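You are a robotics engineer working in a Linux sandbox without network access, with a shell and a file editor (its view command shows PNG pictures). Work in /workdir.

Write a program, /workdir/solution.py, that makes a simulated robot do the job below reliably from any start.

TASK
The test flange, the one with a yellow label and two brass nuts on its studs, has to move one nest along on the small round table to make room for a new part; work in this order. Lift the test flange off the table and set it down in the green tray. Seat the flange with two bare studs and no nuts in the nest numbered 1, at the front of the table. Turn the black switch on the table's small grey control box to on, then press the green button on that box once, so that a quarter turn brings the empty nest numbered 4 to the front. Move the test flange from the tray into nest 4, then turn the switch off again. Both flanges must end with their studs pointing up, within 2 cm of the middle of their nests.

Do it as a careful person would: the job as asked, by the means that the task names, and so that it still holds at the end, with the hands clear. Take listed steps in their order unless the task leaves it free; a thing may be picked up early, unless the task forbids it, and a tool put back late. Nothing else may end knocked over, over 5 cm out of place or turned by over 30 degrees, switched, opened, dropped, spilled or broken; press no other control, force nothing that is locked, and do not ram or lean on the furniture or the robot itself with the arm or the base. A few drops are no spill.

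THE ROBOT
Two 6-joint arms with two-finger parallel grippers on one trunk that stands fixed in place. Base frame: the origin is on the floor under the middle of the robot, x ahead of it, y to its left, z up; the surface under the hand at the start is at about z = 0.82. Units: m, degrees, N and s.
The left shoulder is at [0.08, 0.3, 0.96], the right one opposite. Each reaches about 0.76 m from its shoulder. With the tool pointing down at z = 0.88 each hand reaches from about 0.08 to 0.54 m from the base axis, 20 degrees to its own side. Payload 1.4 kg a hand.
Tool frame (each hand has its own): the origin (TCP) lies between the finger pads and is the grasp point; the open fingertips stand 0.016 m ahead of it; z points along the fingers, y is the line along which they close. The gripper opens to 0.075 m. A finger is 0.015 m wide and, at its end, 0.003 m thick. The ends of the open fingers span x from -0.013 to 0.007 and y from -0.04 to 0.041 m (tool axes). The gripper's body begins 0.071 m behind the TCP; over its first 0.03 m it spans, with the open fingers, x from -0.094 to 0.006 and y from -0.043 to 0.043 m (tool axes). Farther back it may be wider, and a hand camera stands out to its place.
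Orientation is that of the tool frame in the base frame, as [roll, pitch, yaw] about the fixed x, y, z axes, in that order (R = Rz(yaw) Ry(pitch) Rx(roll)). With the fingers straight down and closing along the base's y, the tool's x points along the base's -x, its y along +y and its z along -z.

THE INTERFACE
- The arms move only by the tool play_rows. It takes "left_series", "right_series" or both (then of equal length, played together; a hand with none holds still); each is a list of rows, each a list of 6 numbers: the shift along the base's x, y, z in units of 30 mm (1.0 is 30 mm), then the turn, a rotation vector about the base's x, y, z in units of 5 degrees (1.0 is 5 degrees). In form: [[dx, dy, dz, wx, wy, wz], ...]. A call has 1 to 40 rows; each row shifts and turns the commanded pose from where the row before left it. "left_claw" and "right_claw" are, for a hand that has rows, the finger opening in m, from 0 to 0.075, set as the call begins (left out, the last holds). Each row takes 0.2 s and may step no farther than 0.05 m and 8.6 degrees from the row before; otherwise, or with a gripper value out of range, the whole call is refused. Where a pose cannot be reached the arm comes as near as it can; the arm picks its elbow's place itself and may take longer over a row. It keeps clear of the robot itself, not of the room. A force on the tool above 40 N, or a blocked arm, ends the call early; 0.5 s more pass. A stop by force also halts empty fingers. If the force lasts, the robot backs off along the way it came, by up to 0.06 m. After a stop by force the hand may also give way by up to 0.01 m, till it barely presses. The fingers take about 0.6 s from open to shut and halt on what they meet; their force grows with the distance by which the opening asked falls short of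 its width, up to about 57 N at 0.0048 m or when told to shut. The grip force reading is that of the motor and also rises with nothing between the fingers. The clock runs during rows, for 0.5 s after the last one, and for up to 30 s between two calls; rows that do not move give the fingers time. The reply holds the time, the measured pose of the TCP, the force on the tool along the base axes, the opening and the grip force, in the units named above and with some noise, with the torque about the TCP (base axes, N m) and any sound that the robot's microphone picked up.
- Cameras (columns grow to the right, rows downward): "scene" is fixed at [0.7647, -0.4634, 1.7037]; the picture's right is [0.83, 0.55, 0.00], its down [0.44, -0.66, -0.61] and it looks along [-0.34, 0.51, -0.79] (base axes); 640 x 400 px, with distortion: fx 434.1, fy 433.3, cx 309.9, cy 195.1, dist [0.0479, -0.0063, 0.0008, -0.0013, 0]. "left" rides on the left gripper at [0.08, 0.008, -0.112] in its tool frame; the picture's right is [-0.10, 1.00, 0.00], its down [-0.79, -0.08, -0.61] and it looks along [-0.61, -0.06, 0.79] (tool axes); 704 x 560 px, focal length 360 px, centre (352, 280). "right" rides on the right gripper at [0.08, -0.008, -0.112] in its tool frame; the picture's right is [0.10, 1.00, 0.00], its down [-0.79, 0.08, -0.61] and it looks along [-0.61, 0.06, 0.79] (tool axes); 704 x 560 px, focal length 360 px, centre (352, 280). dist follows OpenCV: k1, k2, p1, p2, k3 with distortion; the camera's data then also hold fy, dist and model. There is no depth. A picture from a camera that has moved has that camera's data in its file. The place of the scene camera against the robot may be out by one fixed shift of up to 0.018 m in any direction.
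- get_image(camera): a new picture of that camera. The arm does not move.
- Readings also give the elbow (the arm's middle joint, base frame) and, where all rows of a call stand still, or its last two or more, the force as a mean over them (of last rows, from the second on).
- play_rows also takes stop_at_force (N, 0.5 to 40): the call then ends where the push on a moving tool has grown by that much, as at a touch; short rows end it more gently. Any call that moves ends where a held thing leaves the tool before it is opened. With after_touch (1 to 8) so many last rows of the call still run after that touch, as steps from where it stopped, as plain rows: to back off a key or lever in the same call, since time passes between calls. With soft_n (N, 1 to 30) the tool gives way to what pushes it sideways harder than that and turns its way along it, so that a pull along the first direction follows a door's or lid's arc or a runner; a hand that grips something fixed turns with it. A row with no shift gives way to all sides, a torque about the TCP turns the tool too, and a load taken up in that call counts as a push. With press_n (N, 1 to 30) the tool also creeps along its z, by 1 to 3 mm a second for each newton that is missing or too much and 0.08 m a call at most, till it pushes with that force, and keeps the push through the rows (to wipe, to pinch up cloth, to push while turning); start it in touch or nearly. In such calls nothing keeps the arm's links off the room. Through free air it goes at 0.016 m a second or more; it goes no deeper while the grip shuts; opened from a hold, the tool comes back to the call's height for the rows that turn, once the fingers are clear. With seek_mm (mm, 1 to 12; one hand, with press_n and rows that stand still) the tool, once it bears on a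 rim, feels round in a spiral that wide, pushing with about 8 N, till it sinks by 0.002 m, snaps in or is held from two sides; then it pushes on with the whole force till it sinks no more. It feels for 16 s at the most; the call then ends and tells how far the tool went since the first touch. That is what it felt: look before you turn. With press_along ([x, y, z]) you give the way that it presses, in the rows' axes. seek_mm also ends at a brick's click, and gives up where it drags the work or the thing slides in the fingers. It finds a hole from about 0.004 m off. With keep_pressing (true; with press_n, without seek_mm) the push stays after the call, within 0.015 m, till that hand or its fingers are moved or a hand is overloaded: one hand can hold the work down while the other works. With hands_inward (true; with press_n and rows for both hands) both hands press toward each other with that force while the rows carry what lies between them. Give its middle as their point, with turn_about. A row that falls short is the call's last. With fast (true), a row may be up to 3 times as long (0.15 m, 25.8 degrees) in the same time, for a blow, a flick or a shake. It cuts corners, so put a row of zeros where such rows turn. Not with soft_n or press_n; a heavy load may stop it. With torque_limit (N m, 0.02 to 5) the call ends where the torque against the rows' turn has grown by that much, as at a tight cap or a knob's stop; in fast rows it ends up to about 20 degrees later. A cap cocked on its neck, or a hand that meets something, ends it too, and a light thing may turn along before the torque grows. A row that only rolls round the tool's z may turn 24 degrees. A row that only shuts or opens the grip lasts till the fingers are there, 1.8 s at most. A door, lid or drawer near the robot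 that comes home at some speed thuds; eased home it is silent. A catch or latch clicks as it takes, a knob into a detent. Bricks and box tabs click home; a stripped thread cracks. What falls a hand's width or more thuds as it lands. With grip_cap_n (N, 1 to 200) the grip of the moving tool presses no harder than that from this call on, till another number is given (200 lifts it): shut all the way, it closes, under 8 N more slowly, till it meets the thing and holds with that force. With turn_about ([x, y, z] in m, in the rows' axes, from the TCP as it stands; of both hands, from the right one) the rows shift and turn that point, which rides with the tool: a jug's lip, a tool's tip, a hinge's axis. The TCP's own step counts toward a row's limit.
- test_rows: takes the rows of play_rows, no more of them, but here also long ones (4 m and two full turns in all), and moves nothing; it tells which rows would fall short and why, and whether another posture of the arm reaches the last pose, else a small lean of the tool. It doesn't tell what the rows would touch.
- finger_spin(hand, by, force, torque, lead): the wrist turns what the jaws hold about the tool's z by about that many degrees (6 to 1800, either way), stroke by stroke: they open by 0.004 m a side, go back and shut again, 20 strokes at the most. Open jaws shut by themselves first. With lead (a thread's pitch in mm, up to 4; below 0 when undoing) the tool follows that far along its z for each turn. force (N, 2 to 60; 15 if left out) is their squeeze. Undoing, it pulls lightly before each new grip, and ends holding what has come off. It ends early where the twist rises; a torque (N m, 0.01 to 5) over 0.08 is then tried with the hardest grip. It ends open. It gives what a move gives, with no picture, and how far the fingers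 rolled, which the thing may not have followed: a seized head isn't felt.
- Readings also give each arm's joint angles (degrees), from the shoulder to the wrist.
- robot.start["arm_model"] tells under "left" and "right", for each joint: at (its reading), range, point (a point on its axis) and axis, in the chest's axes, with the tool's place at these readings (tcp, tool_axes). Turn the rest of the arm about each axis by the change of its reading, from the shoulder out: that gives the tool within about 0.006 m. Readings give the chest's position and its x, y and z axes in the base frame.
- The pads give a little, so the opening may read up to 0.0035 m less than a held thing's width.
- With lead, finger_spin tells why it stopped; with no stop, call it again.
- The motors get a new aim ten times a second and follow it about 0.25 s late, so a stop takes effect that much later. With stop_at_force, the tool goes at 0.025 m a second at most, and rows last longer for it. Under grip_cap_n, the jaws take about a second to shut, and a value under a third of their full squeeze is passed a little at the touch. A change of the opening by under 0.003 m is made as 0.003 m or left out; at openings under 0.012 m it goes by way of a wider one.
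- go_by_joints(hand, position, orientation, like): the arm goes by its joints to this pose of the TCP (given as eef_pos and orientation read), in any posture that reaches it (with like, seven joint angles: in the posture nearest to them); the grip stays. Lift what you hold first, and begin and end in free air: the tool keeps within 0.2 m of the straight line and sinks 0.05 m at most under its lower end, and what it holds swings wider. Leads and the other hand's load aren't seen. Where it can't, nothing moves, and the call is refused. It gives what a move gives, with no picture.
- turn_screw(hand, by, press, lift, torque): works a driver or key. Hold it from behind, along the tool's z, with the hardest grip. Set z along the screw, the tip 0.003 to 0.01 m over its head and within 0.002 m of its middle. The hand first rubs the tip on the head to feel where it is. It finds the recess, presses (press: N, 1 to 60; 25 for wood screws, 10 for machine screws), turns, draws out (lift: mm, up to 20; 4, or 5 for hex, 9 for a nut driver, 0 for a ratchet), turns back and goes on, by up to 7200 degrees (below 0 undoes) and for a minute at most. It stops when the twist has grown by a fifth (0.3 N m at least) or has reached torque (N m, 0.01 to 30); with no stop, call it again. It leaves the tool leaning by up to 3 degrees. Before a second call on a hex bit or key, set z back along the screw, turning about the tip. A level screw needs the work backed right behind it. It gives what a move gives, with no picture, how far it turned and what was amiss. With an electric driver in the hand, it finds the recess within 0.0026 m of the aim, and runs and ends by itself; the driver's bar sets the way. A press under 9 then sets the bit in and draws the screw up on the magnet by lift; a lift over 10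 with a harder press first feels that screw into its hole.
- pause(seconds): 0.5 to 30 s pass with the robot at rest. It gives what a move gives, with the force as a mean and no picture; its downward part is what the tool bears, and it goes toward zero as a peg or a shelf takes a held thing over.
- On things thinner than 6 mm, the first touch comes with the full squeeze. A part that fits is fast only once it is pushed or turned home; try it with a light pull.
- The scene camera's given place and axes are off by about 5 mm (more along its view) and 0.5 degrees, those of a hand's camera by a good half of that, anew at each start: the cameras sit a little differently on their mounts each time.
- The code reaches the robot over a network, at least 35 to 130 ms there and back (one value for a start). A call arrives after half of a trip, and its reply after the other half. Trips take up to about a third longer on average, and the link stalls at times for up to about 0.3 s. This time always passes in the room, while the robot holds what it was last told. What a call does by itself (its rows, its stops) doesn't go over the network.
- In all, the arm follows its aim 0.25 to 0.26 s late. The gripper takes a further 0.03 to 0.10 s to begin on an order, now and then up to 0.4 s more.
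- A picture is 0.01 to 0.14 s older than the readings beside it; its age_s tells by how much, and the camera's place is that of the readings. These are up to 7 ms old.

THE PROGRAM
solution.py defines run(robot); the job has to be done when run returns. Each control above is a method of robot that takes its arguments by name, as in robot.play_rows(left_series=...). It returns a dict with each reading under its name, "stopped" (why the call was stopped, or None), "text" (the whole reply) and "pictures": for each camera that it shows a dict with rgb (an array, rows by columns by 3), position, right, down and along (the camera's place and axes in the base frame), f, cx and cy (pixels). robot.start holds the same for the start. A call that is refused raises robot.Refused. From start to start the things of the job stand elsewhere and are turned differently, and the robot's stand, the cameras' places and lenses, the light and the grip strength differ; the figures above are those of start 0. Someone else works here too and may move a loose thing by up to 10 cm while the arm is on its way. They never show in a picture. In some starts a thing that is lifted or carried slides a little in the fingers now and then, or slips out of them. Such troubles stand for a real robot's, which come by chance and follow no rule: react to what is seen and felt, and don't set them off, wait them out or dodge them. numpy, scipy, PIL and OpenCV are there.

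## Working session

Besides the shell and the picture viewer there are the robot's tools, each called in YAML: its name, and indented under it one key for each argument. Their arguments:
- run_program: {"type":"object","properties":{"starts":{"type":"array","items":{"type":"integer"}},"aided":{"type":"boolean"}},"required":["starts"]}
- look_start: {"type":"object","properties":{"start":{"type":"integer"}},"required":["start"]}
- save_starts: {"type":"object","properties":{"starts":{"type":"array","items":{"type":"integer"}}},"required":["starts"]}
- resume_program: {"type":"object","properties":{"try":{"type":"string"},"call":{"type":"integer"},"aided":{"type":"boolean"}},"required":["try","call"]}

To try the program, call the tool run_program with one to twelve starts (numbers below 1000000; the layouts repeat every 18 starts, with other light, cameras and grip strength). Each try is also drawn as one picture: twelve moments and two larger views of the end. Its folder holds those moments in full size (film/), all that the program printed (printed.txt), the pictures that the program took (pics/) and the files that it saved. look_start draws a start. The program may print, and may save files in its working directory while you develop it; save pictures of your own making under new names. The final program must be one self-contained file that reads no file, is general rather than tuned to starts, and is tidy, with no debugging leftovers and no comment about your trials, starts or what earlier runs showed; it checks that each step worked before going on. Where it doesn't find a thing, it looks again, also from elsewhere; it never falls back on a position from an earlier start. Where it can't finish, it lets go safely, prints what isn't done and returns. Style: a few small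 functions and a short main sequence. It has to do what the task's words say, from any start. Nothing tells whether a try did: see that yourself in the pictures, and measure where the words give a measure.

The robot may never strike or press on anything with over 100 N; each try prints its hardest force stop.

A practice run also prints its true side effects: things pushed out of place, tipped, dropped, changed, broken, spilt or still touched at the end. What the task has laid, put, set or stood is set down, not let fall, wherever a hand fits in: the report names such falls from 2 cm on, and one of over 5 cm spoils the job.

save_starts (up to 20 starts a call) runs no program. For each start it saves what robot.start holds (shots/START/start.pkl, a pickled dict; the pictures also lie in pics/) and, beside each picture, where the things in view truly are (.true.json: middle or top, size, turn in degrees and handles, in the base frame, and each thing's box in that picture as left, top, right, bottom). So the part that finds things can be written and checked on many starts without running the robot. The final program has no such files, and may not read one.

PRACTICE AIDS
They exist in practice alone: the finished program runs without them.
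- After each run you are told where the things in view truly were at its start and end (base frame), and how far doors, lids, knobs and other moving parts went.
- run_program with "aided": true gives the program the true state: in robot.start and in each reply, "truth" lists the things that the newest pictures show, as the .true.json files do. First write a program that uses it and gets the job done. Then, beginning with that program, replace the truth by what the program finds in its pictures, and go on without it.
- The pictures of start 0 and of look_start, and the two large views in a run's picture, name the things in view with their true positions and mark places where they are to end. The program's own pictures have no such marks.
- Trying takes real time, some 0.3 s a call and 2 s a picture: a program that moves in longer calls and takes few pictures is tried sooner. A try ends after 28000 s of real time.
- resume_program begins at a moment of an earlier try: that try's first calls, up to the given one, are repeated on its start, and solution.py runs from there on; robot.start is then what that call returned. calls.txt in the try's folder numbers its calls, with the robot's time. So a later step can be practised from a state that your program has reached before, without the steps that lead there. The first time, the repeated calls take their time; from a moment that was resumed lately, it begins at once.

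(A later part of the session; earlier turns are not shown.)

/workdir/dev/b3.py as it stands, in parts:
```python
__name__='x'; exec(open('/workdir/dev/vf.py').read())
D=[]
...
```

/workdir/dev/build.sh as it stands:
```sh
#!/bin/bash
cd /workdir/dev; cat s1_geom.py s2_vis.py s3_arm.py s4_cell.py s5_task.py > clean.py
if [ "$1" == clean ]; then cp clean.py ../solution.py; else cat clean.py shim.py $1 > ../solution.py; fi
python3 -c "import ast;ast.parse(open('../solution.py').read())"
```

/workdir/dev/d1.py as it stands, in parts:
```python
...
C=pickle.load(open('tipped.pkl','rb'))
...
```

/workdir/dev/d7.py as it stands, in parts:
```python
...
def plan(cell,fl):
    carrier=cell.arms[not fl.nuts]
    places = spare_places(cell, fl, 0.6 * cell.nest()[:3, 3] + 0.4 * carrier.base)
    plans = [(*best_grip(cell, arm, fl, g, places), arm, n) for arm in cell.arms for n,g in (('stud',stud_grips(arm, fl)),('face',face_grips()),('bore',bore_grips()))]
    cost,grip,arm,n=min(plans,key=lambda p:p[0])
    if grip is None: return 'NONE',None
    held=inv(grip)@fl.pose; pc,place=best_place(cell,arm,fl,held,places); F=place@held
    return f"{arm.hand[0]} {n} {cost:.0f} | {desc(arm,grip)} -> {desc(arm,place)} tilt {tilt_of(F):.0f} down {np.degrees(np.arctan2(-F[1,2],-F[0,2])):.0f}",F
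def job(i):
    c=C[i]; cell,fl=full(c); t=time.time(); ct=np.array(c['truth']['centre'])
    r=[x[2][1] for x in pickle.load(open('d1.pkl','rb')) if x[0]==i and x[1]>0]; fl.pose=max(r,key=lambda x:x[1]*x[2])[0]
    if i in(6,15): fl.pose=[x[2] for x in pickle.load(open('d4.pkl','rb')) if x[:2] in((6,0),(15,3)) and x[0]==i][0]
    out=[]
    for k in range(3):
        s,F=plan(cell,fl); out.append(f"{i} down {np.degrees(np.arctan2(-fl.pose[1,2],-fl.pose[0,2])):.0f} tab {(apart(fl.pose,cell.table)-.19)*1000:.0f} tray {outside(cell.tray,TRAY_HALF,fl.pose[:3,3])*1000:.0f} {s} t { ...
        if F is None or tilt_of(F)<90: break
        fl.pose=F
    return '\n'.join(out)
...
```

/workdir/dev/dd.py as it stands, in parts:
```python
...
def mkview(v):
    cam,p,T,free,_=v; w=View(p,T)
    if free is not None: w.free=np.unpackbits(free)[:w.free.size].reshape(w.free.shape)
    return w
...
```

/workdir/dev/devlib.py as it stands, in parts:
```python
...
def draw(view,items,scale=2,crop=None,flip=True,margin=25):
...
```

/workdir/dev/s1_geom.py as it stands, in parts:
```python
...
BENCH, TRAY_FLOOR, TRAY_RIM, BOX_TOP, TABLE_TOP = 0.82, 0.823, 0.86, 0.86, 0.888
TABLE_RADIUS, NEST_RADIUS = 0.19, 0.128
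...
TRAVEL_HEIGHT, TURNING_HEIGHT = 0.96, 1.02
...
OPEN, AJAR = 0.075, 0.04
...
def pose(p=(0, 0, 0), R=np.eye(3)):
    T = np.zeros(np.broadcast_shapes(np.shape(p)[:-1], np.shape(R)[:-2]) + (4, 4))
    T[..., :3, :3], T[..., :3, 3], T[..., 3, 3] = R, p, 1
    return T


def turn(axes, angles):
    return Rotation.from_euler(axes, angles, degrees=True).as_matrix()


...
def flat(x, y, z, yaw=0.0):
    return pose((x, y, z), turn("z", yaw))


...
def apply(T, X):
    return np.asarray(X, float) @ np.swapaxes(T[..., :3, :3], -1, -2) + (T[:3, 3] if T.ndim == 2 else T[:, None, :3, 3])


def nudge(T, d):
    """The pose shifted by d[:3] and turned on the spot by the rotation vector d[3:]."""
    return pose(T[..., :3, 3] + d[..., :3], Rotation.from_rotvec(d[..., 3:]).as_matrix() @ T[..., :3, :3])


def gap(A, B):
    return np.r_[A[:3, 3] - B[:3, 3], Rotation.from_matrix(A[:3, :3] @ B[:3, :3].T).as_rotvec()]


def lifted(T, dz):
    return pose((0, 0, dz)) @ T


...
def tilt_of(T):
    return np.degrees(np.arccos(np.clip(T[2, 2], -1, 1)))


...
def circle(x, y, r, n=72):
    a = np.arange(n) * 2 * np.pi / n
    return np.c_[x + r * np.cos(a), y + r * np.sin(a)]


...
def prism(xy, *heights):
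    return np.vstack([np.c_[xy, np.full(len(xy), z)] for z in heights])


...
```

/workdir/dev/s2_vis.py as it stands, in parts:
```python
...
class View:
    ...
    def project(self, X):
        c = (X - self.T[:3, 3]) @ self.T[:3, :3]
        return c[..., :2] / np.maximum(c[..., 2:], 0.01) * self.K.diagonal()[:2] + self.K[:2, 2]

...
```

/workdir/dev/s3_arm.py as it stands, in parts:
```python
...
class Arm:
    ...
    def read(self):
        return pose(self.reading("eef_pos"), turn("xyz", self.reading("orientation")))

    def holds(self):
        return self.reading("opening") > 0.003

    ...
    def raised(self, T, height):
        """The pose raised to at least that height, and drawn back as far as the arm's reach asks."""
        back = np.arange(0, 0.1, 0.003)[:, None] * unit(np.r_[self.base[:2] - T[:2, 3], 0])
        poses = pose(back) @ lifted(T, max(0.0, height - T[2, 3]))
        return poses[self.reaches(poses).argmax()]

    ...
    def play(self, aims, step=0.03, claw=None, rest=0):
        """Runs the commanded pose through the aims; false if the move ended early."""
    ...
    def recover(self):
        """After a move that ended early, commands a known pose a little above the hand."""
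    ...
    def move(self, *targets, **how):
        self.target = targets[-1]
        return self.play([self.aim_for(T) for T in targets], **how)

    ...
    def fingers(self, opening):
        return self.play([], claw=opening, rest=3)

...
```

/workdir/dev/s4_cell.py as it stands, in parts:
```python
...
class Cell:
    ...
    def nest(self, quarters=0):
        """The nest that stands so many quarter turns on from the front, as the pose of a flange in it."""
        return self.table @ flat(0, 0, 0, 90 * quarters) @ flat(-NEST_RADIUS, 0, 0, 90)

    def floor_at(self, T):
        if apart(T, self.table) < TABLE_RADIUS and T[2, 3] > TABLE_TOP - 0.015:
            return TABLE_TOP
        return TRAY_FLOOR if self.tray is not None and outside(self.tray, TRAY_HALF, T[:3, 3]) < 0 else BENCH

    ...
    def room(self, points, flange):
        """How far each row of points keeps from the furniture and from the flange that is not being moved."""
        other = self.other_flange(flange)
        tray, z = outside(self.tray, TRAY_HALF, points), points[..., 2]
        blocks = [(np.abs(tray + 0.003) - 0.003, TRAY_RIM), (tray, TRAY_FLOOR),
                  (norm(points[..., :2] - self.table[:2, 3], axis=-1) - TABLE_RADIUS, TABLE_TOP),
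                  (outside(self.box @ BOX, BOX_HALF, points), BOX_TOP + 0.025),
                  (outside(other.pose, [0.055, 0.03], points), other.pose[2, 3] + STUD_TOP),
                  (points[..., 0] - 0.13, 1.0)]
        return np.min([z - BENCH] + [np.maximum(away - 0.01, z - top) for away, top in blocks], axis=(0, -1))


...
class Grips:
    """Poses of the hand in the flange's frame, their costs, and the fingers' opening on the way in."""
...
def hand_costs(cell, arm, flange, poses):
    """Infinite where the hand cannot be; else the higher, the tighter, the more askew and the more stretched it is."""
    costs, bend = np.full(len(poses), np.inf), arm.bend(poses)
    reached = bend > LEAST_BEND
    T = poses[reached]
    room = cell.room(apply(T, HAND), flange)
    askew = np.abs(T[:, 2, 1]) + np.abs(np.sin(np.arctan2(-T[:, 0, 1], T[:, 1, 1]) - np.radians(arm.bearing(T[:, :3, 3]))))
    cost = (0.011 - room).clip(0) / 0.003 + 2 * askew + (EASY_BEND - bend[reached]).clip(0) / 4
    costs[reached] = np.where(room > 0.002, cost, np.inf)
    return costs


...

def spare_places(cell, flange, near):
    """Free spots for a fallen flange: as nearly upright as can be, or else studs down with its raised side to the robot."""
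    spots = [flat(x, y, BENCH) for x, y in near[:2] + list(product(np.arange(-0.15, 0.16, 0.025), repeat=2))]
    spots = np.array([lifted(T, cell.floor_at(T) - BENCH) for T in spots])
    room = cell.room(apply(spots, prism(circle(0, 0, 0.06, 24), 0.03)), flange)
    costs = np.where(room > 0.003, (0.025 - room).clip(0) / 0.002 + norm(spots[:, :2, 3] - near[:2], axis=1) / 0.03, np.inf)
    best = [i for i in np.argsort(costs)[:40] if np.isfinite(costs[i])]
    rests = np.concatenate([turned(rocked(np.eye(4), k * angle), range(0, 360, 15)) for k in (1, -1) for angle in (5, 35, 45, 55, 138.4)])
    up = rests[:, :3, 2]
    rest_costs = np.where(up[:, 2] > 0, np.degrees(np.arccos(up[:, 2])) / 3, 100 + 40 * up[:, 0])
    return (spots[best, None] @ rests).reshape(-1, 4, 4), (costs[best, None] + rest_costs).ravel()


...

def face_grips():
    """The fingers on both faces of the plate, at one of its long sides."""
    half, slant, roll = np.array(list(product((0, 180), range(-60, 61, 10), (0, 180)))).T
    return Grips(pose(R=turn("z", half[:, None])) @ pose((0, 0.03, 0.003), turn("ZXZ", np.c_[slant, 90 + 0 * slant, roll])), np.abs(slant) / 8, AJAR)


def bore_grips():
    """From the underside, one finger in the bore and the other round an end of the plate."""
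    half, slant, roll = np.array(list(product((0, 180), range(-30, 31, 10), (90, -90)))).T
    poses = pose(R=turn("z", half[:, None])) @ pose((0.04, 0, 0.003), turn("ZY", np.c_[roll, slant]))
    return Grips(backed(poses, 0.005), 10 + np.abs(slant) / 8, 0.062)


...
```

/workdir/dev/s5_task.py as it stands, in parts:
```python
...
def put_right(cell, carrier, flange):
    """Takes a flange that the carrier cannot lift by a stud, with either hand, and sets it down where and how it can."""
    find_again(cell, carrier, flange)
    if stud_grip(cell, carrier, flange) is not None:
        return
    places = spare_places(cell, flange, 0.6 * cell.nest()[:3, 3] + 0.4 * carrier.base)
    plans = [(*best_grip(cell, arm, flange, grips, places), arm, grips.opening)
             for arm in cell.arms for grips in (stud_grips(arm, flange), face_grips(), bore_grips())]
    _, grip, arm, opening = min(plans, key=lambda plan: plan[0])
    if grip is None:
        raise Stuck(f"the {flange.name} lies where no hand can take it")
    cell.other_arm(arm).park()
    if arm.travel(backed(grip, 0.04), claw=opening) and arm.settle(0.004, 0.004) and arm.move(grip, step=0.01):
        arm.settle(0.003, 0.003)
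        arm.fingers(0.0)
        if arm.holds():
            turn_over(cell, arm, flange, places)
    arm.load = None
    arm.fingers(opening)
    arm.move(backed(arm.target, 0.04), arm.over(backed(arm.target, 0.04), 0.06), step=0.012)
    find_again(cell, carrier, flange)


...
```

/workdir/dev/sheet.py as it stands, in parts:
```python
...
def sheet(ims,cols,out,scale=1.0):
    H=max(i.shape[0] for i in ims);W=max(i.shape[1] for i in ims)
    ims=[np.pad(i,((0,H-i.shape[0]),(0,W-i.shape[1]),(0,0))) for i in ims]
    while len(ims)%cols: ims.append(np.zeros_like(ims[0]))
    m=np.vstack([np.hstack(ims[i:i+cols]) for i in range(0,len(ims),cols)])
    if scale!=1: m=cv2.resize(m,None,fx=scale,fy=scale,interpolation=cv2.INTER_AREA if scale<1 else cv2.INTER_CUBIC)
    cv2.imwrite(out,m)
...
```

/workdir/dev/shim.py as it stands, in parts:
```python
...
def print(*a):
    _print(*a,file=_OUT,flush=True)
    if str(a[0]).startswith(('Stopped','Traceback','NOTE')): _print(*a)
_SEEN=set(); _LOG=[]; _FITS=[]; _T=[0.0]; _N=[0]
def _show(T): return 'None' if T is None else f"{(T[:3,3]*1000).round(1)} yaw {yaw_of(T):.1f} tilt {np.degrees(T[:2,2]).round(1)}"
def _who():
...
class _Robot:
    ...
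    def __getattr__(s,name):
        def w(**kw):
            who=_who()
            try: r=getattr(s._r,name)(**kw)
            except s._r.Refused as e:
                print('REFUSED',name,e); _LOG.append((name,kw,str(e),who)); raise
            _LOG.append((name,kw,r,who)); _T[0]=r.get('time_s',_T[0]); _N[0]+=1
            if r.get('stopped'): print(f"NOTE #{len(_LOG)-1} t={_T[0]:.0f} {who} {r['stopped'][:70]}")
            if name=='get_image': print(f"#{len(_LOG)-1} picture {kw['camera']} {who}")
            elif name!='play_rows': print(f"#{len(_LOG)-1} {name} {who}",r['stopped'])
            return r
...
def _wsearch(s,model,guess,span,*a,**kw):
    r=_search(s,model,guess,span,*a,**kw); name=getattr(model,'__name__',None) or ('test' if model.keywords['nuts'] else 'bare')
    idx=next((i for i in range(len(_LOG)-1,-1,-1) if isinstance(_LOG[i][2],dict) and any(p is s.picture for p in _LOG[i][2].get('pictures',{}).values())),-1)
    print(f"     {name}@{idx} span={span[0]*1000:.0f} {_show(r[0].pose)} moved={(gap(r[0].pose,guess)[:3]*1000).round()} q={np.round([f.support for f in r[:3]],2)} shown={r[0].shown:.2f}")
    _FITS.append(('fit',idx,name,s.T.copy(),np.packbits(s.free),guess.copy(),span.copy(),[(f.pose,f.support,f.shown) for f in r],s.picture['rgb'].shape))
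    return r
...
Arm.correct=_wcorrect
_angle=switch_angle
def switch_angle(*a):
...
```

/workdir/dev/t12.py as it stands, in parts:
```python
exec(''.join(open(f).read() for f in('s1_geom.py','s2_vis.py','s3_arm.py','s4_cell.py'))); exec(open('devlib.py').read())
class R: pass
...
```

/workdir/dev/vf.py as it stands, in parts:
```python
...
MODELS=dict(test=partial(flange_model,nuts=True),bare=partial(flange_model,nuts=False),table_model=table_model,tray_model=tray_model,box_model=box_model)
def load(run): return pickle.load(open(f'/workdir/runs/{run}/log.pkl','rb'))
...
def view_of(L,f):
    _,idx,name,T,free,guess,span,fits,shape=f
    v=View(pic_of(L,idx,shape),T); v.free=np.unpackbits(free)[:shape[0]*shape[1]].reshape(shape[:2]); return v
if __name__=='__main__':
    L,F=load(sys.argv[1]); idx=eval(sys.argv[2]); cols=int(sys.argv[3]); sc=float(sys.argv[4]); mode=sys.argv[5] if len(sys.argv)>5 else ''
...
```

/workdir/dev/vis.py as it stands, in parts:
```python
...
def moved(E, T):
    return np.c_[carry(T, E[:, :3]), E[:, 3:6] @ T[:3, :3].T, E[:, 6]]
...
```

```bash
cd /workdir/dev; python3 - <<'E'
def sub(f,a,b):
    s=open(f).read(); assert s.count(a)==1,(f,a,s.count(a)); open(f,'w').write(s.replace(a,b))
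def between(f,a,b,new):
    s=open(f).read(); i=s.index(a); j=s.index(b,i) if b else len(s); open(f,'w').write(s[:i]+new+s[j:])
f='s4_cell.py'
sub(f,'np.maximum(away - 0.01, z - top)','np.maximum(away / 2, z - top)')
sub(f,'''"""How far each row of points keeps from the furniture and from the flange that is not being moved."""''','''"""How far each row of points keeps from the furniture and the other flange; sideways distance counts half."""''')
sub(f,'cost = (0.011 - room).clip(0) / 0.003 + 2 * askew','cost = 0.022 / room.clip(0.001, 0.011) - 2 + 2 * askew')
between(f,'def spare_places','    rests = np.concatenate','''def spare_places(cell, flange, arm):
    """Free spots on that arm's side: the flange as nearly upright as can be, or else studs down with its raised side to the robot."""
    shifts = np.array(list(product(np.arange(-0.1, 0.11, 0.02), np.arange(-0.2, 0.21, 0.02))))
    spots = [flat(x, y, BENCH) for x, y in cell.nest()[:2, 3] + [-0.22, arm.base[1] / 3] + shifts]
    spots = np.array([lifted(T, cell.floor_at(T) - BENCH) for T in spots])
    room = cell.room(apply(spots, prism(circle(0, 0, 0.06, 48), 0.03)), flange)
    costs = 0.1 / room.clip(0.001, 0.02) + norm(shifts, axis=1) / 0.03
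    best = [i for i in np.argsort(costs)[:40] if room[i] > 0.005]
''')
between(f,'def face_grips','def bore_grips','''def face_grips():
    """The fingers on both faces of the plate, at one of its long sides."""
    half, along, slant, roll = np.array(list(product((0, 180), (0, 0.015, -0.015), range(-40, 41, 10), (0, 180)))).T
    poses = pose(np.c_[along, 0.03 - np.abs(along) / 5, 0.003 + 0 * along], turn("ZXZ", np.c_[slant, 90 + 0 * slant, roll]))
    return Grips(pose(R=turn("z", half[:, None])) @ poses, np.abs(slant) / 10 + np.abs(along) / 0.005, AJAR)


''')
sub('s5_task.py','spare_places(cell, flange, 0.6 * cell.nest()[:3, 3] + 0.4 * carrier.base)','spare_places(cell, flange, carrier)')
sub('d7.py','spare_places(cell, fl, 0.6 * cell.nest()[:3, 3] + 0.4 * carrier.base)','spare_places(cell, fl, carrier)')
sub('d7.py',"    if i in(6,15)","    if i in(11,13): cell.test.pose=cell.tray\n    if i in(6,15)")
E
cat s1_geom.py s2_vis.py s3_arm.py s4_cell.py s5_task.py > clean.py; OMP_NUM_THREADS=1 python3 d7.py | sed -e 's/ xz [-0-9.]*//g' -e 's/ yz [-0-9.]*//g'
cat > d9.py <<'E'
exec(open('/workdir/dev/d1.py').read().split("def job")[0])
ims=[]
for i in (0,2,5,10):
    c=C[i]; v=mkview(c['views'][0]); im=np.uint8((np.exp(v.colour)-20).clip(0,255))[:,:,::-1].copy(); nx=c['table'][0,3]-.128
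    for dx,col in ((-.38,(0,255,255)),(-.44,(0,0,255))):
        p=v.project(np.array([[nx+dx,-.4,BENCH],[nx+dx,.45,BENCH]])).astype(int); cv2.line(im,tuple(p[0]),tuple(p[1]),col,1)
    ims.append(im)
sheet(ims,2,'/workdir/v/a.png')
E
python3 d9.py
```

```text
0 down -47 tab 207 tray -82 l face 26 | [374 215 867] lean 47 swing -32 bend 130 -> [312 -15 860] lean 55 swing 81 bend 57 tilt 35 down -150 t 1
1 down 39 tab 62 tray 126 r face 23 | [552 -40 866] lean 48 swing 10 bend 92 -> [469 -97 860] lean 55 swing 64 bend 69 tilt 35 down -90 t 2
2 down -179 tab 37 tray 62 l bore 106 | [559 163 854] lean 22 swing 19 bend 48 -> [332 -52 850] lean 22 swing -98 bend 59 tilt 138 down 30 t 0
2 down 30 tab 260 tray 102 l face 27 | [291 -29 866] lean 48 swing 85 bend 56 -> [399 205 863] lean 55 swing -89 bend 67 tilt 35 down 75 t 2
3 down -7 tab 87 tray 139 l face 22 | [464 -27 866] lean 48 swing 34 bend 81 -> [419 -55 860] lean 55 swing -60 bend 56 tilt 35 down 75 t 2
4 down -95 tab 112 tray -53 l face 26 | [473 137 868] lean 49 swing -72 bend 59 -> [297  32 860] lean 55 swing 94 bend 61 tilt 35 down -135 t 1
5 down -32 tab 111 tray 262 r face 22 | [446  -5 866] lean 48 swing -65 bend 50 -> [426 -75 860] lean 56 swing 76 bend 55 tilt 35 down -60 t 3
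6 down -16 tab 57 tray 36 l face 34 | [556 103 883] lean 51 swing 20 bend 89 -> [439 147 861] lean 57 swing -59 bend 89 tilt 35 down 75 t 0
7 down -9 tab 82 tray 51 l face 24 | [526 -24 867] lean 47 swing 25 bend 69 -> [469 -94 860] lean 55 swing -46 bend 51 tilt 35 down 90 t 2
8 down 160 tab 84 tray 106 l bore 95 | [482  66 847] lean 53 swing 9 bend 110 -> [315 109 850] lean 32 swing -143 bend 61 tilt 138 down -0 t 1
8 down -0 tab 274 tray 109 r face 23 | [290 149 866] lean 48 swing -63 bend 44 -> [386  69 860] lean 55 swing 71 bend 33 tilt 35 down -60 t 3
9 down -146 tab 102 tray 246 r bore 95 | [503 -82 853] lean 52 swing 8 bend 102 -> [ 344 -150  850] lean 32 swing 137 bend 62 tilt 138 down -15 t 1
9 down -15 tab 241 tray 306 r face 22 | [ 331 -105  866] lean 48 swing -51 bend 111 -> [414 -94 860] lean 55 swing 60 bend 86 tilt 35 down -90 t 3
10 down -24 tab 62 tray 31 r face 36 | [438  45 864] lean 59 swing -17 bend 101 -> [311 168 861] lean 64 swing 28 bend 92 tilt 35 down -45 t 0
11 down -14 tab 62 tray 84 r face 21 | [442  -3 867] lean 48 swing -44 bend 80 -> [379 -87 860] lean 55 swing 86 bend 58 tilt 35 down -60 t 2
12 down -29 tab 90 tray 125 r face 26 | [412  44 865] lean 49 swing -61 bend 56 -> [411  39 860] lean 56 swing 49 bend 80 tilt 35 down -75 t 2
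13 down 8 tab 20 tray 174 r face 22 | [481 -10 867] lean 47 swing -28 bend 88 -> [376 -99 860] lean 55 swing 88 bend 61 tilt 35 down -60 t 2
14 down 161 tab 29 tray 85 l bore 103 | [626 149 853] lean 42 swing -5 bend 59 -> [345  17 850] lean 42 swing -105 bend 48 tilt 138 down 30 t 0
14 down 30 tab 260 tray 91 l face 27 | [342 -31 866] lean 48 swing 80 bend 49 -> [418 204 863] lean 55 swing -60 bend 98 tilt 35 down 105 t 2
15 down -173 tab 20 tray 170 r bore 108 | [610 -64 854] lean 48 swing -10 bend 65 -> [471 -29 851] lean 12 swing 102 bend 35 tilt 138 down -45 t 0
15 down -45 tab 187 tray 98 r face 22 | [426 -41 866] lean 49 swing -67 bend 65 -> [ 464 -101  860] lean 56 swing 52 bend 88 tilt 35 down -90 t 3
16 down -30 tab 138 tray -73 l face 26 | [421 121 866] lean 48 swing -11 bend 132 -> [397 168 863] lean 56 swing -72 bend 85 tilt 35 down 75 t 1
17 down 35 tab 65 tray 120 r face 23 | [551 -54 866] lean 48 swing 8 bend 94 -> [ 469 -114  860] lean 55 swing 65 bend 69 tilt 35 down -90 t 2
```

View /workdir/v/a.png

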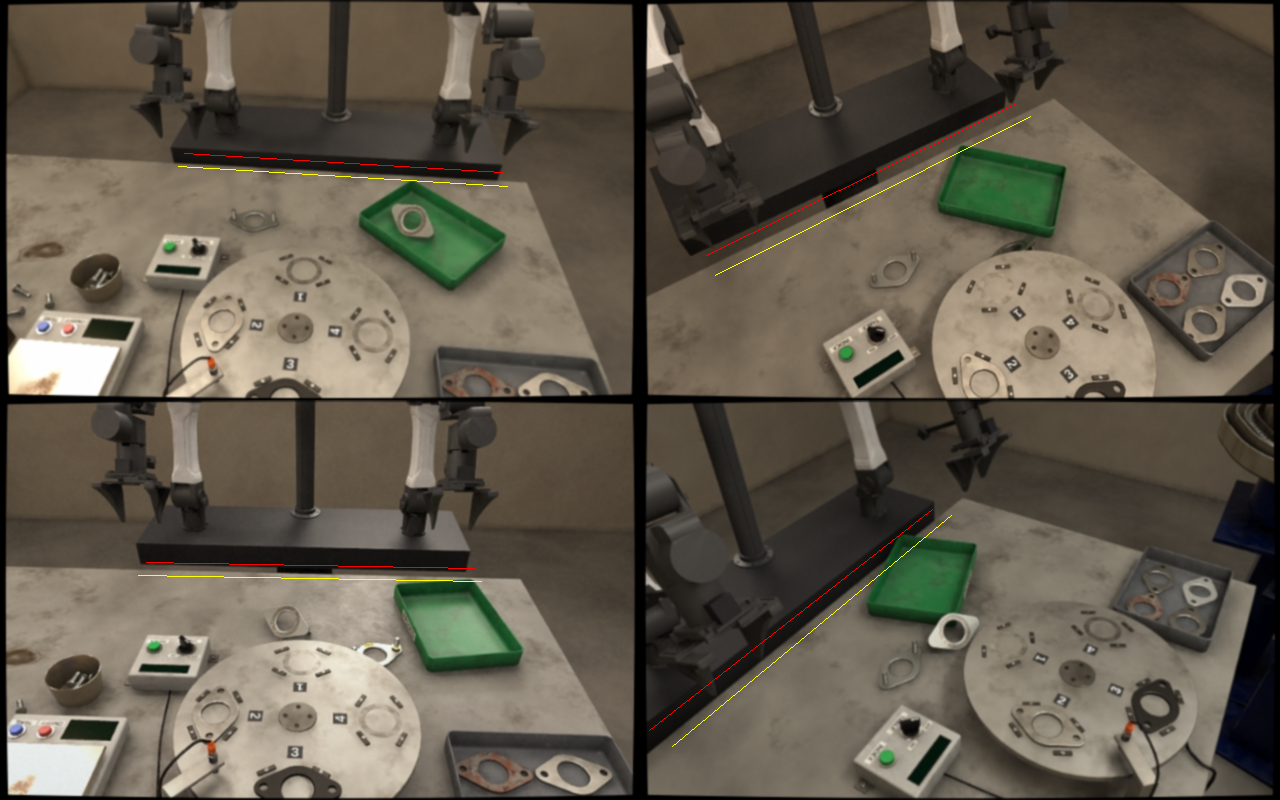

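```bash
cd /workdir/dev; sed -i 's/np.arange(-0.1, 0.11, 0.02), np.arange(-0.2/np.arange(-0.08, 0.11, 0.02), np.arange(-0.2/' s4_cell.py
python3 - <<'E'
def sub(f,a,b):
    s=open(f).read(); assert s.count(a)==1,(f,a,s.count(a)); open(f,'w').write(s.replace(a,b))
sub('shim.py','''            if name=='get_image': print(''','''            for t in r.get('truth',[]):
                if 'studded' in t['name'] and 'centre' in t:
                    k=(tuple(t['centre']),t['tilt']); o=_LAST.get(t['name'])
                    if o is None or norm(np.subtract(k[0],o[0]))>.002 or abs(k[1]-o[1])>2: _LAST[t['name']]=k; print(f"  TRUE {t['name'][:4]} {(np.array(t['centre'])*1000).round().astype(int)} yaw {t['yaw']} tilt {t['tilt']}")
            if name=='get_image': print(''')
sub('shim.py','_SEEN=set();','_LAST={}; _SEEN=set();')
sub('shim.py',"moved={(gap(r[0].pose,guess)[:3]*1000).round()}","n={len(guess.reshape(-1,4,4))} moved={(gap(r[0].pose,guess.reshape(-1,4,4)[0])[:3]*1000).round() if guess.ndim==2 else ''}")
sub('shim.py',"tilt {np.degrees(T[:2,2]).round(1)}\"","tilt {tilt_of(T):.1f}\"")
sub('shim.py',"guess.copy(),span.copy()","guess.reshape(-1,4,4)[0].copy(),span.copy()")
sub('shim.py',"_angle=switch_angle","""_put=put_right
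def put_right(cell,arm,flange):
    print('NOTE put_right',f'#{len(_LOG)-1}',flange.name[:4],_show(flange.pose)); _put(cell,arm,flange); print('NOTE   ->',f'#{len(_LOG)-1}',_show(flange.pose))
_angle=switch_angle""")
E
cat > x3.py <<'E'


# ======== drop experiment: the real recovery after let-go drops ========
_DROPS={'n':0,'rng':None}; _transfer=transfer; _carry=carry
def transfer(cell,arm,flange,set_down,arrived):
    _DROPS['n']=2; _DROPS['cell']=cell
    if _DROPS['rng'] is None: _DROPS['rng']=np.random.default_rng(int(cell.tray[0,3]*1e6))
    _transfer(cell,arm,flange,set_down,arrived)
def carry(arm,T):
    if _DROPS['n'] and arm.holds() and _sys._getframe(1).f_code.co_name!='turn_over':
        _DROPS['n']-=1; rng=_DROPS['rng']; cell=_DROPS['cell']
        a,b=arm.raised(arm.target,TRAVEL_HEIGHT),arm.raised(T,TRAVEL_HEIGHT)
        fs=np.linspace(0,1,41); Ts=[nudge(a,f*gap(b,a)) for f in fs]
        off=np.array([norm(apply(U,arm.load[1])[:2]-cell.table[:2,3])-TABLE_RADIUS for U in Ts])
        i=np.abs(off-rng.uniform(0.0,0.03)).argmin() if rng.random()<.75 else rng.integers(41)
        arm.move(Ts[i],step=.025); arm.load=None; arm.play([],claw=AJAR,rest=2); arm.fingers(0.0); arm.recover()
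        print(f'NOTE dropped #{len(_LOG)-1} off={off[i]*1000:.0f}')
        return False
    return _carry(arm,T)
E
./build.sh x3.py
```

```text
(no output)
```

run_program:
  starts: [54,55,56,57]
  aided: true

```text
start 54: the program ran to its end; ended at 743 s after 333 calls; force stops 0; side effects: none; picture: runs/013_start54/film.png
truly, at the start (base frame, m): studded test flange middle [0.583, -0.026, 0.905], turned -90.0 degrees; green tray top [0.403, 0.234, 0.823], turned -134.0 degrees; bare studded flange middle [0.391, -0.163, 0.837], turned -90.0 degrees; round table nest one top [0.587, -0.025, 0.888], turned -90.0 degrees; round table power switch middle [0.531, -0.248, 0.872], turned to 0.0 degrees (shut 0.0, open 90.0); round table index button middle [0.531, -0.309, 0.865], slid to -0.0 (shut 0.0, open 0.004); round table nest four top [0.715, 0.103, 0.888], turned -180.0 degrees; green tray middle [0.403, 0.234, 0.84], turned -134.0 degrees; stud middle [0.588, -0.43, 0.831], turned 175.0 degrees; stud middle [0.611, -0.425, 0.84], turned -87.0 degrees; stud middle [0.599, -0.439, 0.841], turned 88.0 degrees; steel cup middle [0.61, -0.43, 0.845], turned -90.0 degrees; brass nut middle [0.583, -0.072, 0.898], turned -90.0 degrees; brass nut middle [0.583, 0.02, 0.898], turned -90.0 degrees; stud middle [0.655, -0.516, 0.827], turned 120.0 degrees; steel flange middle [0.715, -0.15, 0.891], turned 0.0 degrees
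truly, at the end (base frame, m): studded test flange middle [0.586, -0.024, 0.905], turned -91.0 degrees; green tray top [0.401, 0.236, 0.823], turned -134.0 degrees; bare studded flange middle [0.713, -0.154, 0.905], turned -179.0 degrees; round table nest one top [0.714, -0.153, 0.888], turned 0.0 degrees; round table power switch middle [0.531, -0.248, 0.872], turned to 0.0 degrees (shut 0.0, open 90.0); round table index button middle [0.531, -0.309, 0.865], slid to -0.0 (shut 0.0, open 0.004); round table nest four top [0.587, -0.024, 0.888], turned -90.0 degrees; green tray middle [0.401, 0.236, 0.84], turned -134.0 degrees; stud middle [0.588, -0.43, 0.831], turned 175.0 degrees; stud middle [0.611, -0.425, 0.84], turned -87.0 degrees; stud middle [0.599, -0.439, 0.841], turned 88.0 degrees; steel cup middle [0.61, -0.43, 0.845], turned -90.0 degrees; brass nut middle [0.585, -0.07, 0.898], turned -91.0 degrees; brass nut middle [0.587, 0.022, 0.898], turned -84.0 degrees; stud middle [0.655, -0.516, 0.827], turned 120.0 degrees; scale power button middle [0.736, -0.422, 0.861], slid to -0.0 (shut 0.0, open 0.004)
truly, parts that move: round table power switch turns from 0 (shut) to 90 (open) degrees: 0 at the start, 0 to 90 on the way, 0 at the end; round table index button slides from 0 (shut) to 4 (open) mm: -0 at the start, -0 to 4 on the way, -0 at the end; scale power button slides from 0 (shut) to 4 (open) mm: -0 at the start, -0 to -0 on the way, -0 at the end; small round table turns from 0 (shut) to 360 (open) degrees: 0 at the start, 0 to 89.7 on the way, 89.7 at the end
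NOTE dropped #21 off=26
NOTE dropped #41 off=65
NOTE dropped #84 off=22
NOTE put_right #91 bare [403.6 -98.2 846.7] yaw 106.5 tilt 138.1
NOTE   -> #116 [ 357.4 -124.4  821.4] yaw 105.0 tilt 0.6
NOTE dropped #128 off=2
NOTE put_right #135 bare [465.3 -23.8 848.3] yaw 163.4 tilt 136.7
NOTE   -> #156 [ 365.9 -125.9  820.5] yaw 109.0 tilt 0.9
NOTE dropped #223 off=20
NOTE put_right #230 test [455.8  60.5 847.3] yaw -79.8 tilt 136.5
NOTE   -> #260 [374.6 -22.6 819.9] yaw 149.8 tilt 1.0
NOTE dropped #272 off=-1

start 55: the program ran to its end; ended at 107 s after 39 calls; force stops 0; side effects: studded flange tipped; studded flange was dropped, not set down; picture: runs/013_start55/film.png
truly, at the start (base frame, m): studded test flange middle [0.688, 0.03, 0.905], turned -90.0 degrees; green tray top [0.456, 0.172, 0.823], turned 40.0 degrees; bare studded flange middle [0.465, -0.113, 0.837], turned -90.0 degrees; round table nest one top [0.687, 0.025, 0.888], turned -90.0 degrees; round table power switch middle [0.631, -0.198, 0.872], turned to 0.0 degrees (shut 0.0, open 90.0); round table index button middle [0.631, -0.259, 0.865], slid to -0.0 (shut 0.0, open 0.004); round table nest four top [0.815, 0.153, 0.888], turned 180.0 degrees; green tray middle [0.456, 0.172, 0.84], turned 40.0 degrees; stud middle [0.688, -0.38, 0.831], turned 175.0 degrees; stud middle [0.699, -0.389, 0.841], turned 88.0 degrees; stud middle [0.711, -0.375, 0.84], turned -87.0 degrees; steel cup middle [0.71, -0.38, 0.845], turned -90.0 degrees; brass nut middle [0.688, 0.076, 0.898], turned -90.0 degrees; stud middle [0.755, -0.466, 0.827], turned 120.0 degrees; brass nut middle [0.688, -0.016, 0.898], turned -90.0 degrees; stud middle [0.741, -0.528, 0.827], turned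 -25.0 degrees
truly, at the end (base frame, m): studded test flange middle [0.531, 0.075, 0.836], turned -154.0 degrees; green tray top [0.454, 0.173, 0.823], turned 40.0 degrees; bare studded flange middle [0.465, -0.113, 0.837], turned -90.0 degrees; round table nest one top [0.687, 0.025, 0.888], turned -90.0 degrees; round table power switch middle [0.631, -0.198, 0.872], turned to 0.0 degrees (shut 0.0, open 90.0); round table index button middle [0.631, -0.259, 0.865], slid to -0.0 (shut 0.0, open 0.004); round table nest four top [0.815, 0.153, 0.888], turned 180.0 degrees; green tray middle [0.454, 0.173, 0.84], turned 40.0 degrees; brass nut middle [0.492, 0.05, 0.841], turned -154.0 degrees; stud middle [0.688, -0.38, 0.831], turned 175.0 degrees; stud middle [0.699, -0.389, 0.841], turned 88.0 degrees; stud middle [0.711, -0.375, 0.84], turned -87.0 degrees; steel cup middle [0.71, -0.38, 0.845], turned -90.0 degrees
truly, parts that move: round table power switch turns from 0 (shut) to 90 (open) degrees: 0 at the start, 0 to 0 on the way, 0 at the end; round table index button slides from 0 (shut) to 4 (open) mm: -0 at the start, -0 to -0 on the way, -0 at the end; scale power button slides from 0 (shut) to 4 (open) mm: -0 at the start, -0 to -0 on the way, -0 at the end; small round table turns from 0 (shut) to 360 (open) degrees: -0 at the start, -0 to -0 on the way, -0 at the end
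NOTE dropped #22 off=17
NOTE put_right #32 test [536.8  67.5 848.5] yaw -154.2 tilt 137.5
Stopped: the test flange lies where no hand can take it. Not done: test flange into the tray, bare flange into nest 1, switch on, quarter turn, test flange into nest 4, switch off, last check of both flanges.

start 56: the program ran to its end; ended at 835 s after 385 calls; force stops 0; side effects: none; picture: runs/013_start56/film.png
truly, at the start (base frame, m): studded test flange middle [0.663, -0.012, 0.905], turned -90.0 degrees; green tray top [0.426, 0.214, 0.823], turned -141.0 degrees; bare studded flange middle [0.462, -0.095, 0.837], turned -90.0 degrees; round table nest one top [0.637, 0.025, 0.888], turned -90.0 degrees; round table power switch middle [0.581, -0.198, 0.872], turned to 0.0 degrees (shut 0.0, open 90.0); round table index button middle [0.581, -0.259, 0.865], slid to -0.0 (shut 0.0, open 0.004); round table nest four top [0.765, 0.153, 0.888], turned 180.0 degrees; green tray middle [0.426, 0.214, 0.84], turned -141.0 degrees; stud middle [0.649, -0.389, 0.841], turned 88.0 degrees; steel cup middle [0.66, -0.38, 0.845], turned -90.0 degrees; stud middle [0.705, -0.466, 0.827], turned 120.0 degrees; brass nut middle [0.663, -0.058, 0.898], turned -90.0 degrees; stud middle [0.691, -0.528, 0.827], turned -25.0 degrees; brass nut middle [0.663, 0.034, 0.898], turned -90.0 degrees; scale power button middle [0.786, -0.372, 0.861], slid to -0.0 (shut 0.0, open 0.004); scale tare button middle [0.786, -0.418, 0.861], slid to -0.0 (shut 0.0, open 0.004)
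truly, at the end (base frame, m): studded test flange middle [0.636, 0.021, 0.905], turned -90.0 degrees; green tray top [0.404, 0.24, 0.823], turned -144.0 degrees; bare studded flange middle [0.764, -0.102, 0.905], turned 4.0 degrees; round table nest one top [0.764, -0.103, 0.888], turned 0.0 degrees; round table power switch middle [0.581, -0.198, 0.872], turned to -0.0 degrees (shut 0.0, open 90.0); round table index button middle [0.581, -0.259, 0.865], slid to -0.0 (shut 0.0, open 0.004); round table nest four top [0.637, 0.026, 0.888], turned -90.0 degrees; green tray middle [0.404, 0.24, 0.84], turned -144.0 degrees; stud middle [0.649, -0.389, 0.841], turned 88.0 degrees; steel cup middle [0.66, -0.38, 0.845], turned -90.0 degrees; brass nut middle [0.636, 0.067, 0.898], turned -90.0 degrees; stud middle [0.705, -0.466, 0.827], turned 120.0 degrees; brass nut middle [0.636, -0.025, 0.898], turned -90.0 degrees; stud middle [0.691, -0.528, 0.827], turned -25.0 degrees
truly, parts that move: round table power switch turns from 0 (shut) to 90 (open) degrees: 0 at the start, 0 to 90 on the way, -0 at the end; round table index button slides from 0 (shut) to 4 (open) mm: -0 at the start, -0 to 4 on the way, -0 at the end; scale power button slides from 0 (shut) to 4 (open) mm: -0 at the start, -0 to -0 on the way, -0 at the end; scale tare button slides from 0 (shut) to 4 (open) mm: -0 at the start, -0 to -0 on the way, -0 at the end; small round table turns from 0 (shut) to 360 (open) degrees: -0 at the start, -0 to 89.7 on the way, 89.7 at the end
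NOTE #19 t=35 move<lift<pick_up stopped in row 6 (left hand): the held thing left the tool; the comman
NOTE dropped #43 off=31
NOTE put_right #50 test [502.4  88.1 849.4] yaw -119.6 tilt 136.8
NOTE   -> #84 [333.7 -38.4 820.3] yaw 41.7 tilt 1.0
NOTE dropped #96 off=191
NOTE dropped #137 off=6
NOTE put_right #159 bare [484.8 -55.6 848. ] yaw 128.1 tilt 136.2
NOTE   -> #182 [408.7 -67.8 820.3] yaw 124.7 tilt 1.4
NOTE dropped #194 off=-54
NOTE dropped #259 off=27
NOTE put_right #266 test [485.2 103.3 854.6] yaw -131.1 tilt 112.5
NOTE #290 t=629 move<lift<turn_over stopped in row 7 (right hand): the held thing left the tool; the comma
NOTE   -> #298 [472.6 122.1 847.2] yaw 48.4 tilt 137.5
NOTE put_right #298 test [472.6 122.1 847.2] yaw 48.4 tilt 137.5
NOTE   -> #319 [467.8  -1.  822.6] yaw 59.7 tilt 1.0
NOTE dropped #331 off=10

start 57: the program ran to its end; ended at 152 s after 54 calls; force stops 0; side effects: studded flange was dropped, not set down; picture: runs/013_start57/film.png
truly, at the start (base frame, m): studded test flange middle [0.663, -0.012, 0.905], turned -90.0 degrees; green tray top [0.452, 0.187, 0.823], turned 137.0 degrees; bare studded flange middle [0.44, -0.068, 0.837], turned -90.0 degrees; round table nest one top [0.637, 0.025, 0.888], turned -90.0 degrees; round table power switch middle [0.581, -0.198, 0.872], turned to 0.0 degrees (shut 0.0, open 90.0); round table index button middle [0.581, -0.259, 0.865], slid to -0.0 (shut 0.0, open 0.004); round table nest four top [0.765, 0.153, 0.888], turned 180.0 degrees; green tray middle [0.452, 0.187, 0.84], turned 137.0 degrees; stud middle [0.661, -0.375, 0.84], turned -87.0 degrees; stud middle [0.649, -0.389, 0.841], turned 88.0 degrees; steel cup middle [0.66, -0.38, 0.845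], turned -90.0 degrees; stud middle [0.705, -0.466, 0.827], turned 120.0 degrees; brass nut middle [0.663, -0.058, 0.898], turned -90.0 degrees; brass nut middle [0.663, 0.034, 0.898], turned -90.0 degrees; stud middle [0.691, -0.528, 0.827], turned -25.0 degrees; scale power button middle [0.786, -0.372, 0.861], slid to -0.0 (shut 0.0, open 0.004)
truly, at the end (base frame, m): studded test flange middle [0.572, 0.072, 0.855], turned -104.0 degrees; green tray top [0.45, 0.189, 0.823], turned 137.0 degrees; bare studded flange middle [0.44, -0.068, 0.837], turned -90.0 degrees; round table nest one top [0.637, 0.025, 0.888], turned -90.0 degrees; round table power switch middle [0.581, -0.198, 0.872], turned to 0.0 degrees (shut 0.0, open 90.0); round table index button middle [0.581, -0.259, 0.865], slid to -0.0 (shut 0.0, open 0.004); round table nest four top [0.765, 0.153, 0.888], turned 180.0 degrees; green tray middle [0.45, 0.189, 0.84], turned 137.0 degrees; brass nut middle [0.58, 0.117, 0.863], turned -104.0 degrees; stud middle [0.649, -0.389, 0.841], turned 88.0 degrees; stud middle [0.661, -0.375, 0.84], turned -87.0 degrees; steel cup middle [0.66, -0.38, 0.845], turned -90.0 degrees; brass nut middle [0.558, 0.031, 0.836], turned -104.0 degrees; stud middle [0.705, -0.466, 0.827], turned 120.0 degrees; stud middle [0.691, -0.528, 0.827], turned -25.0 degrees
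truly, parts that move: round table power switch turns from 0 (shut) to 90 (open) degrees: 0 at the start, 0 to 0 on the way, 0 at the end; round table index button slides from 0 (shut) to 4 (open) mm: -0 at the start, -0 to -0 on the way, -0 at the end; scale power button slides from 0 (shut) to 4 (open) mm: -0 at the start, -0 to -0 on the way, -0 at the end; small round table turns from 0 (shut) to 360 (open) degrees: -0 at the start, -0 to -0 on the way, -0 at the end
NOTE dropped #22 off=18
Stopped: the test flange is not to be seen. Not done: test flange into the tray, bare flange into nest 1, switch on, quarter turn, test flange into nest 4, switch off, last check of both flanges.
```

```bash
cd /workdir/dev; cat > d10.py <<'E'
# usage: d10.py run:idx,... -> crops about the true flange
exec(open('/workdir/dev/vf.py').read().split("if __name__")[0])
ims=[]
for a in sys.argv[3:]:
    run,idxs=a.split(':'); L,F=load(run)
    for i in eval('['+idxs+']'):
        fs=[f for f in F if f[0]=='fit' and f[1]==i and f[2] in('test','bare')]
        f=max(fs,key=lambda f:f[7][0][1]*f[7][0][2]); v=view_of(L,f); nm='studded test flange' if f[2]=='test' else 'bare studded flange'
        t=[t for l in L[:i+1] if isinstance(l[2],dict) for t in l[2].get('truth',[]) if t['name']==nm][-1]
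        sc=4 if f[8][0]<=400 else 1.2; r=int(sys.argv[2])//2
        im=draw(v,[(MODELS[f[2]],f[7][0][0])],scale=sc,flip=False); u=(v.project(np.array(t['centre']))*sc).astype(int)
        im=np.pad(im,((r,r),(r,r),(0,0)))[max(0,u[1]):u[1]+2*r,max(0,u[0]):u[0]+2*r]
        im=im if sc==4 else im[::-1,::-1].copy(); cv2.putText(im,f"{run[-2:]} {i} {f[7][0][1]:.2f}",(5,18),0,.6,(0,255,255),2); ims.append(im)
sheet(ims,int(sys.argv[1]),'/workdir/v/a.png')
E
grep -E "picture|TRUE" ../runs/013_start57/log.txt | tail -14 | cut -c1-60 | tr '\n' ';'; echo; sed -n '/^#22 /,$p' ../runs/013_start55/log.txt | grep -E "picture|TRUE|n=1[0-9][0-9][0-9] " | cut -c1-150; grep -E "tray_model|NOTE" ../runs/013_start56/log.txt | cut -c1-75
```

```text
  TRUE stud [656  -9 957] yaw -91.0 tilt 0;  TRUE stud [557  73 938] yaw -89.0 tilt 2;  TRUE stud [572  72 855] yaw -104.0 tilt 33;#26 picture left look_for<transfer<transfer;#29 picture left views<find<find_again;#32 picture left views<find<find_again;#35 picture left views<find<find_again;#38 picture left views<find<find_again;#40 picture scene views<find<find_again;#43 picture right views<find<find_again;#46 picture right views<find<find_again;#49 picture right views<find<find_again;#52 picture right views<find<find_again;#54 picture scene views<find<find_again;
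#26 picture left look_for<transfer<transfer
#29 picture left views<find<find_again
#32 picture left views<find<find_again
     test@32 span=42 [540.   67.8 849. ] yaw -154.3 tilt 134.7 n=1091 moved= q=[0.58 0.54 0.49] shown=0.62
#35 picture left views<find<find_again
#38 picture left views<find<find_again
     test@38 span=42 [540.1  67.7 850.1] yaw -154.0 tilt 134.8 n=1091 moved= q=[0.55 0.45 0.41] shown=1.00
     tray_model@3 span=70 [421.8 214.7 820.2] yaw 38.5 tilt 0.1 n=18 moved=
NOTE #19 t=35 move<lift<pick_up stopped in row 6 (left hand): the held thin
NOTE dropped #43 off=31
NOTE put_right #50 test [502.4  88.1 849.4] yaw -119.6 tilt 136.8
NOTE   -> #84 [333.7 -38.4 820.3] yaw 41.7 tilt 1.0
NOTE dropped #96 off=191
     tray_model@100 span=15 [418.4 212.4 819.6] yaw 39.1 tilt 0.1 n=1 moved
     tray_model@101 span=70 [422.8 214.2 820.6] yaw 38.5 tilt 0.2 n=18 move
     tray_model@107 span=15 [420.7 216.  820. ] yaw 38.7 tilt 0.8 n=1 moved
     tray_model@115 span=15 [420.3 215.3 821.5] yaw 38.6 tilt 1.1 n=1 moved
     tray_model@124 span=15 [418.5 214.5 821.2] yaw 38.3 tilt 1.0 n=1 moved
NOTE dropped #137 off=6
NOTE put_right #159 bare [484.8 -55.6 848. ] yaw 128.1 tilt 136.2
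NOTE   -> #182 [408.7 -67.8 820.3] yaw 124.7 tilt 1.4
NOTE dropped #194 off=-54
     tray_model@250 span=15 [417.3 215.  821.9] yaw 38.6 tilt 1.0 n=1 moved
NOTE dropped #259 off=27
NOTE put_right #266 test [485.2 103.3 854.6] yaw -131.1 tilt 112.5
NOTE #290 t=629 move<lift<turn_over stopped in row 7 (right hand): the held
NOTE   -> #298 [472.6 122.1 847.2] yaw 48.4 tilt 137.5
NOTE put_right #298 test [472.6 122.1 847.2] yaw 48.4 tilt 137.5
NOTE   -> #319 [467.8  -1.  822.6] yaw 59.7 tilt 1.0
NOTE dropped #331 off=10
```

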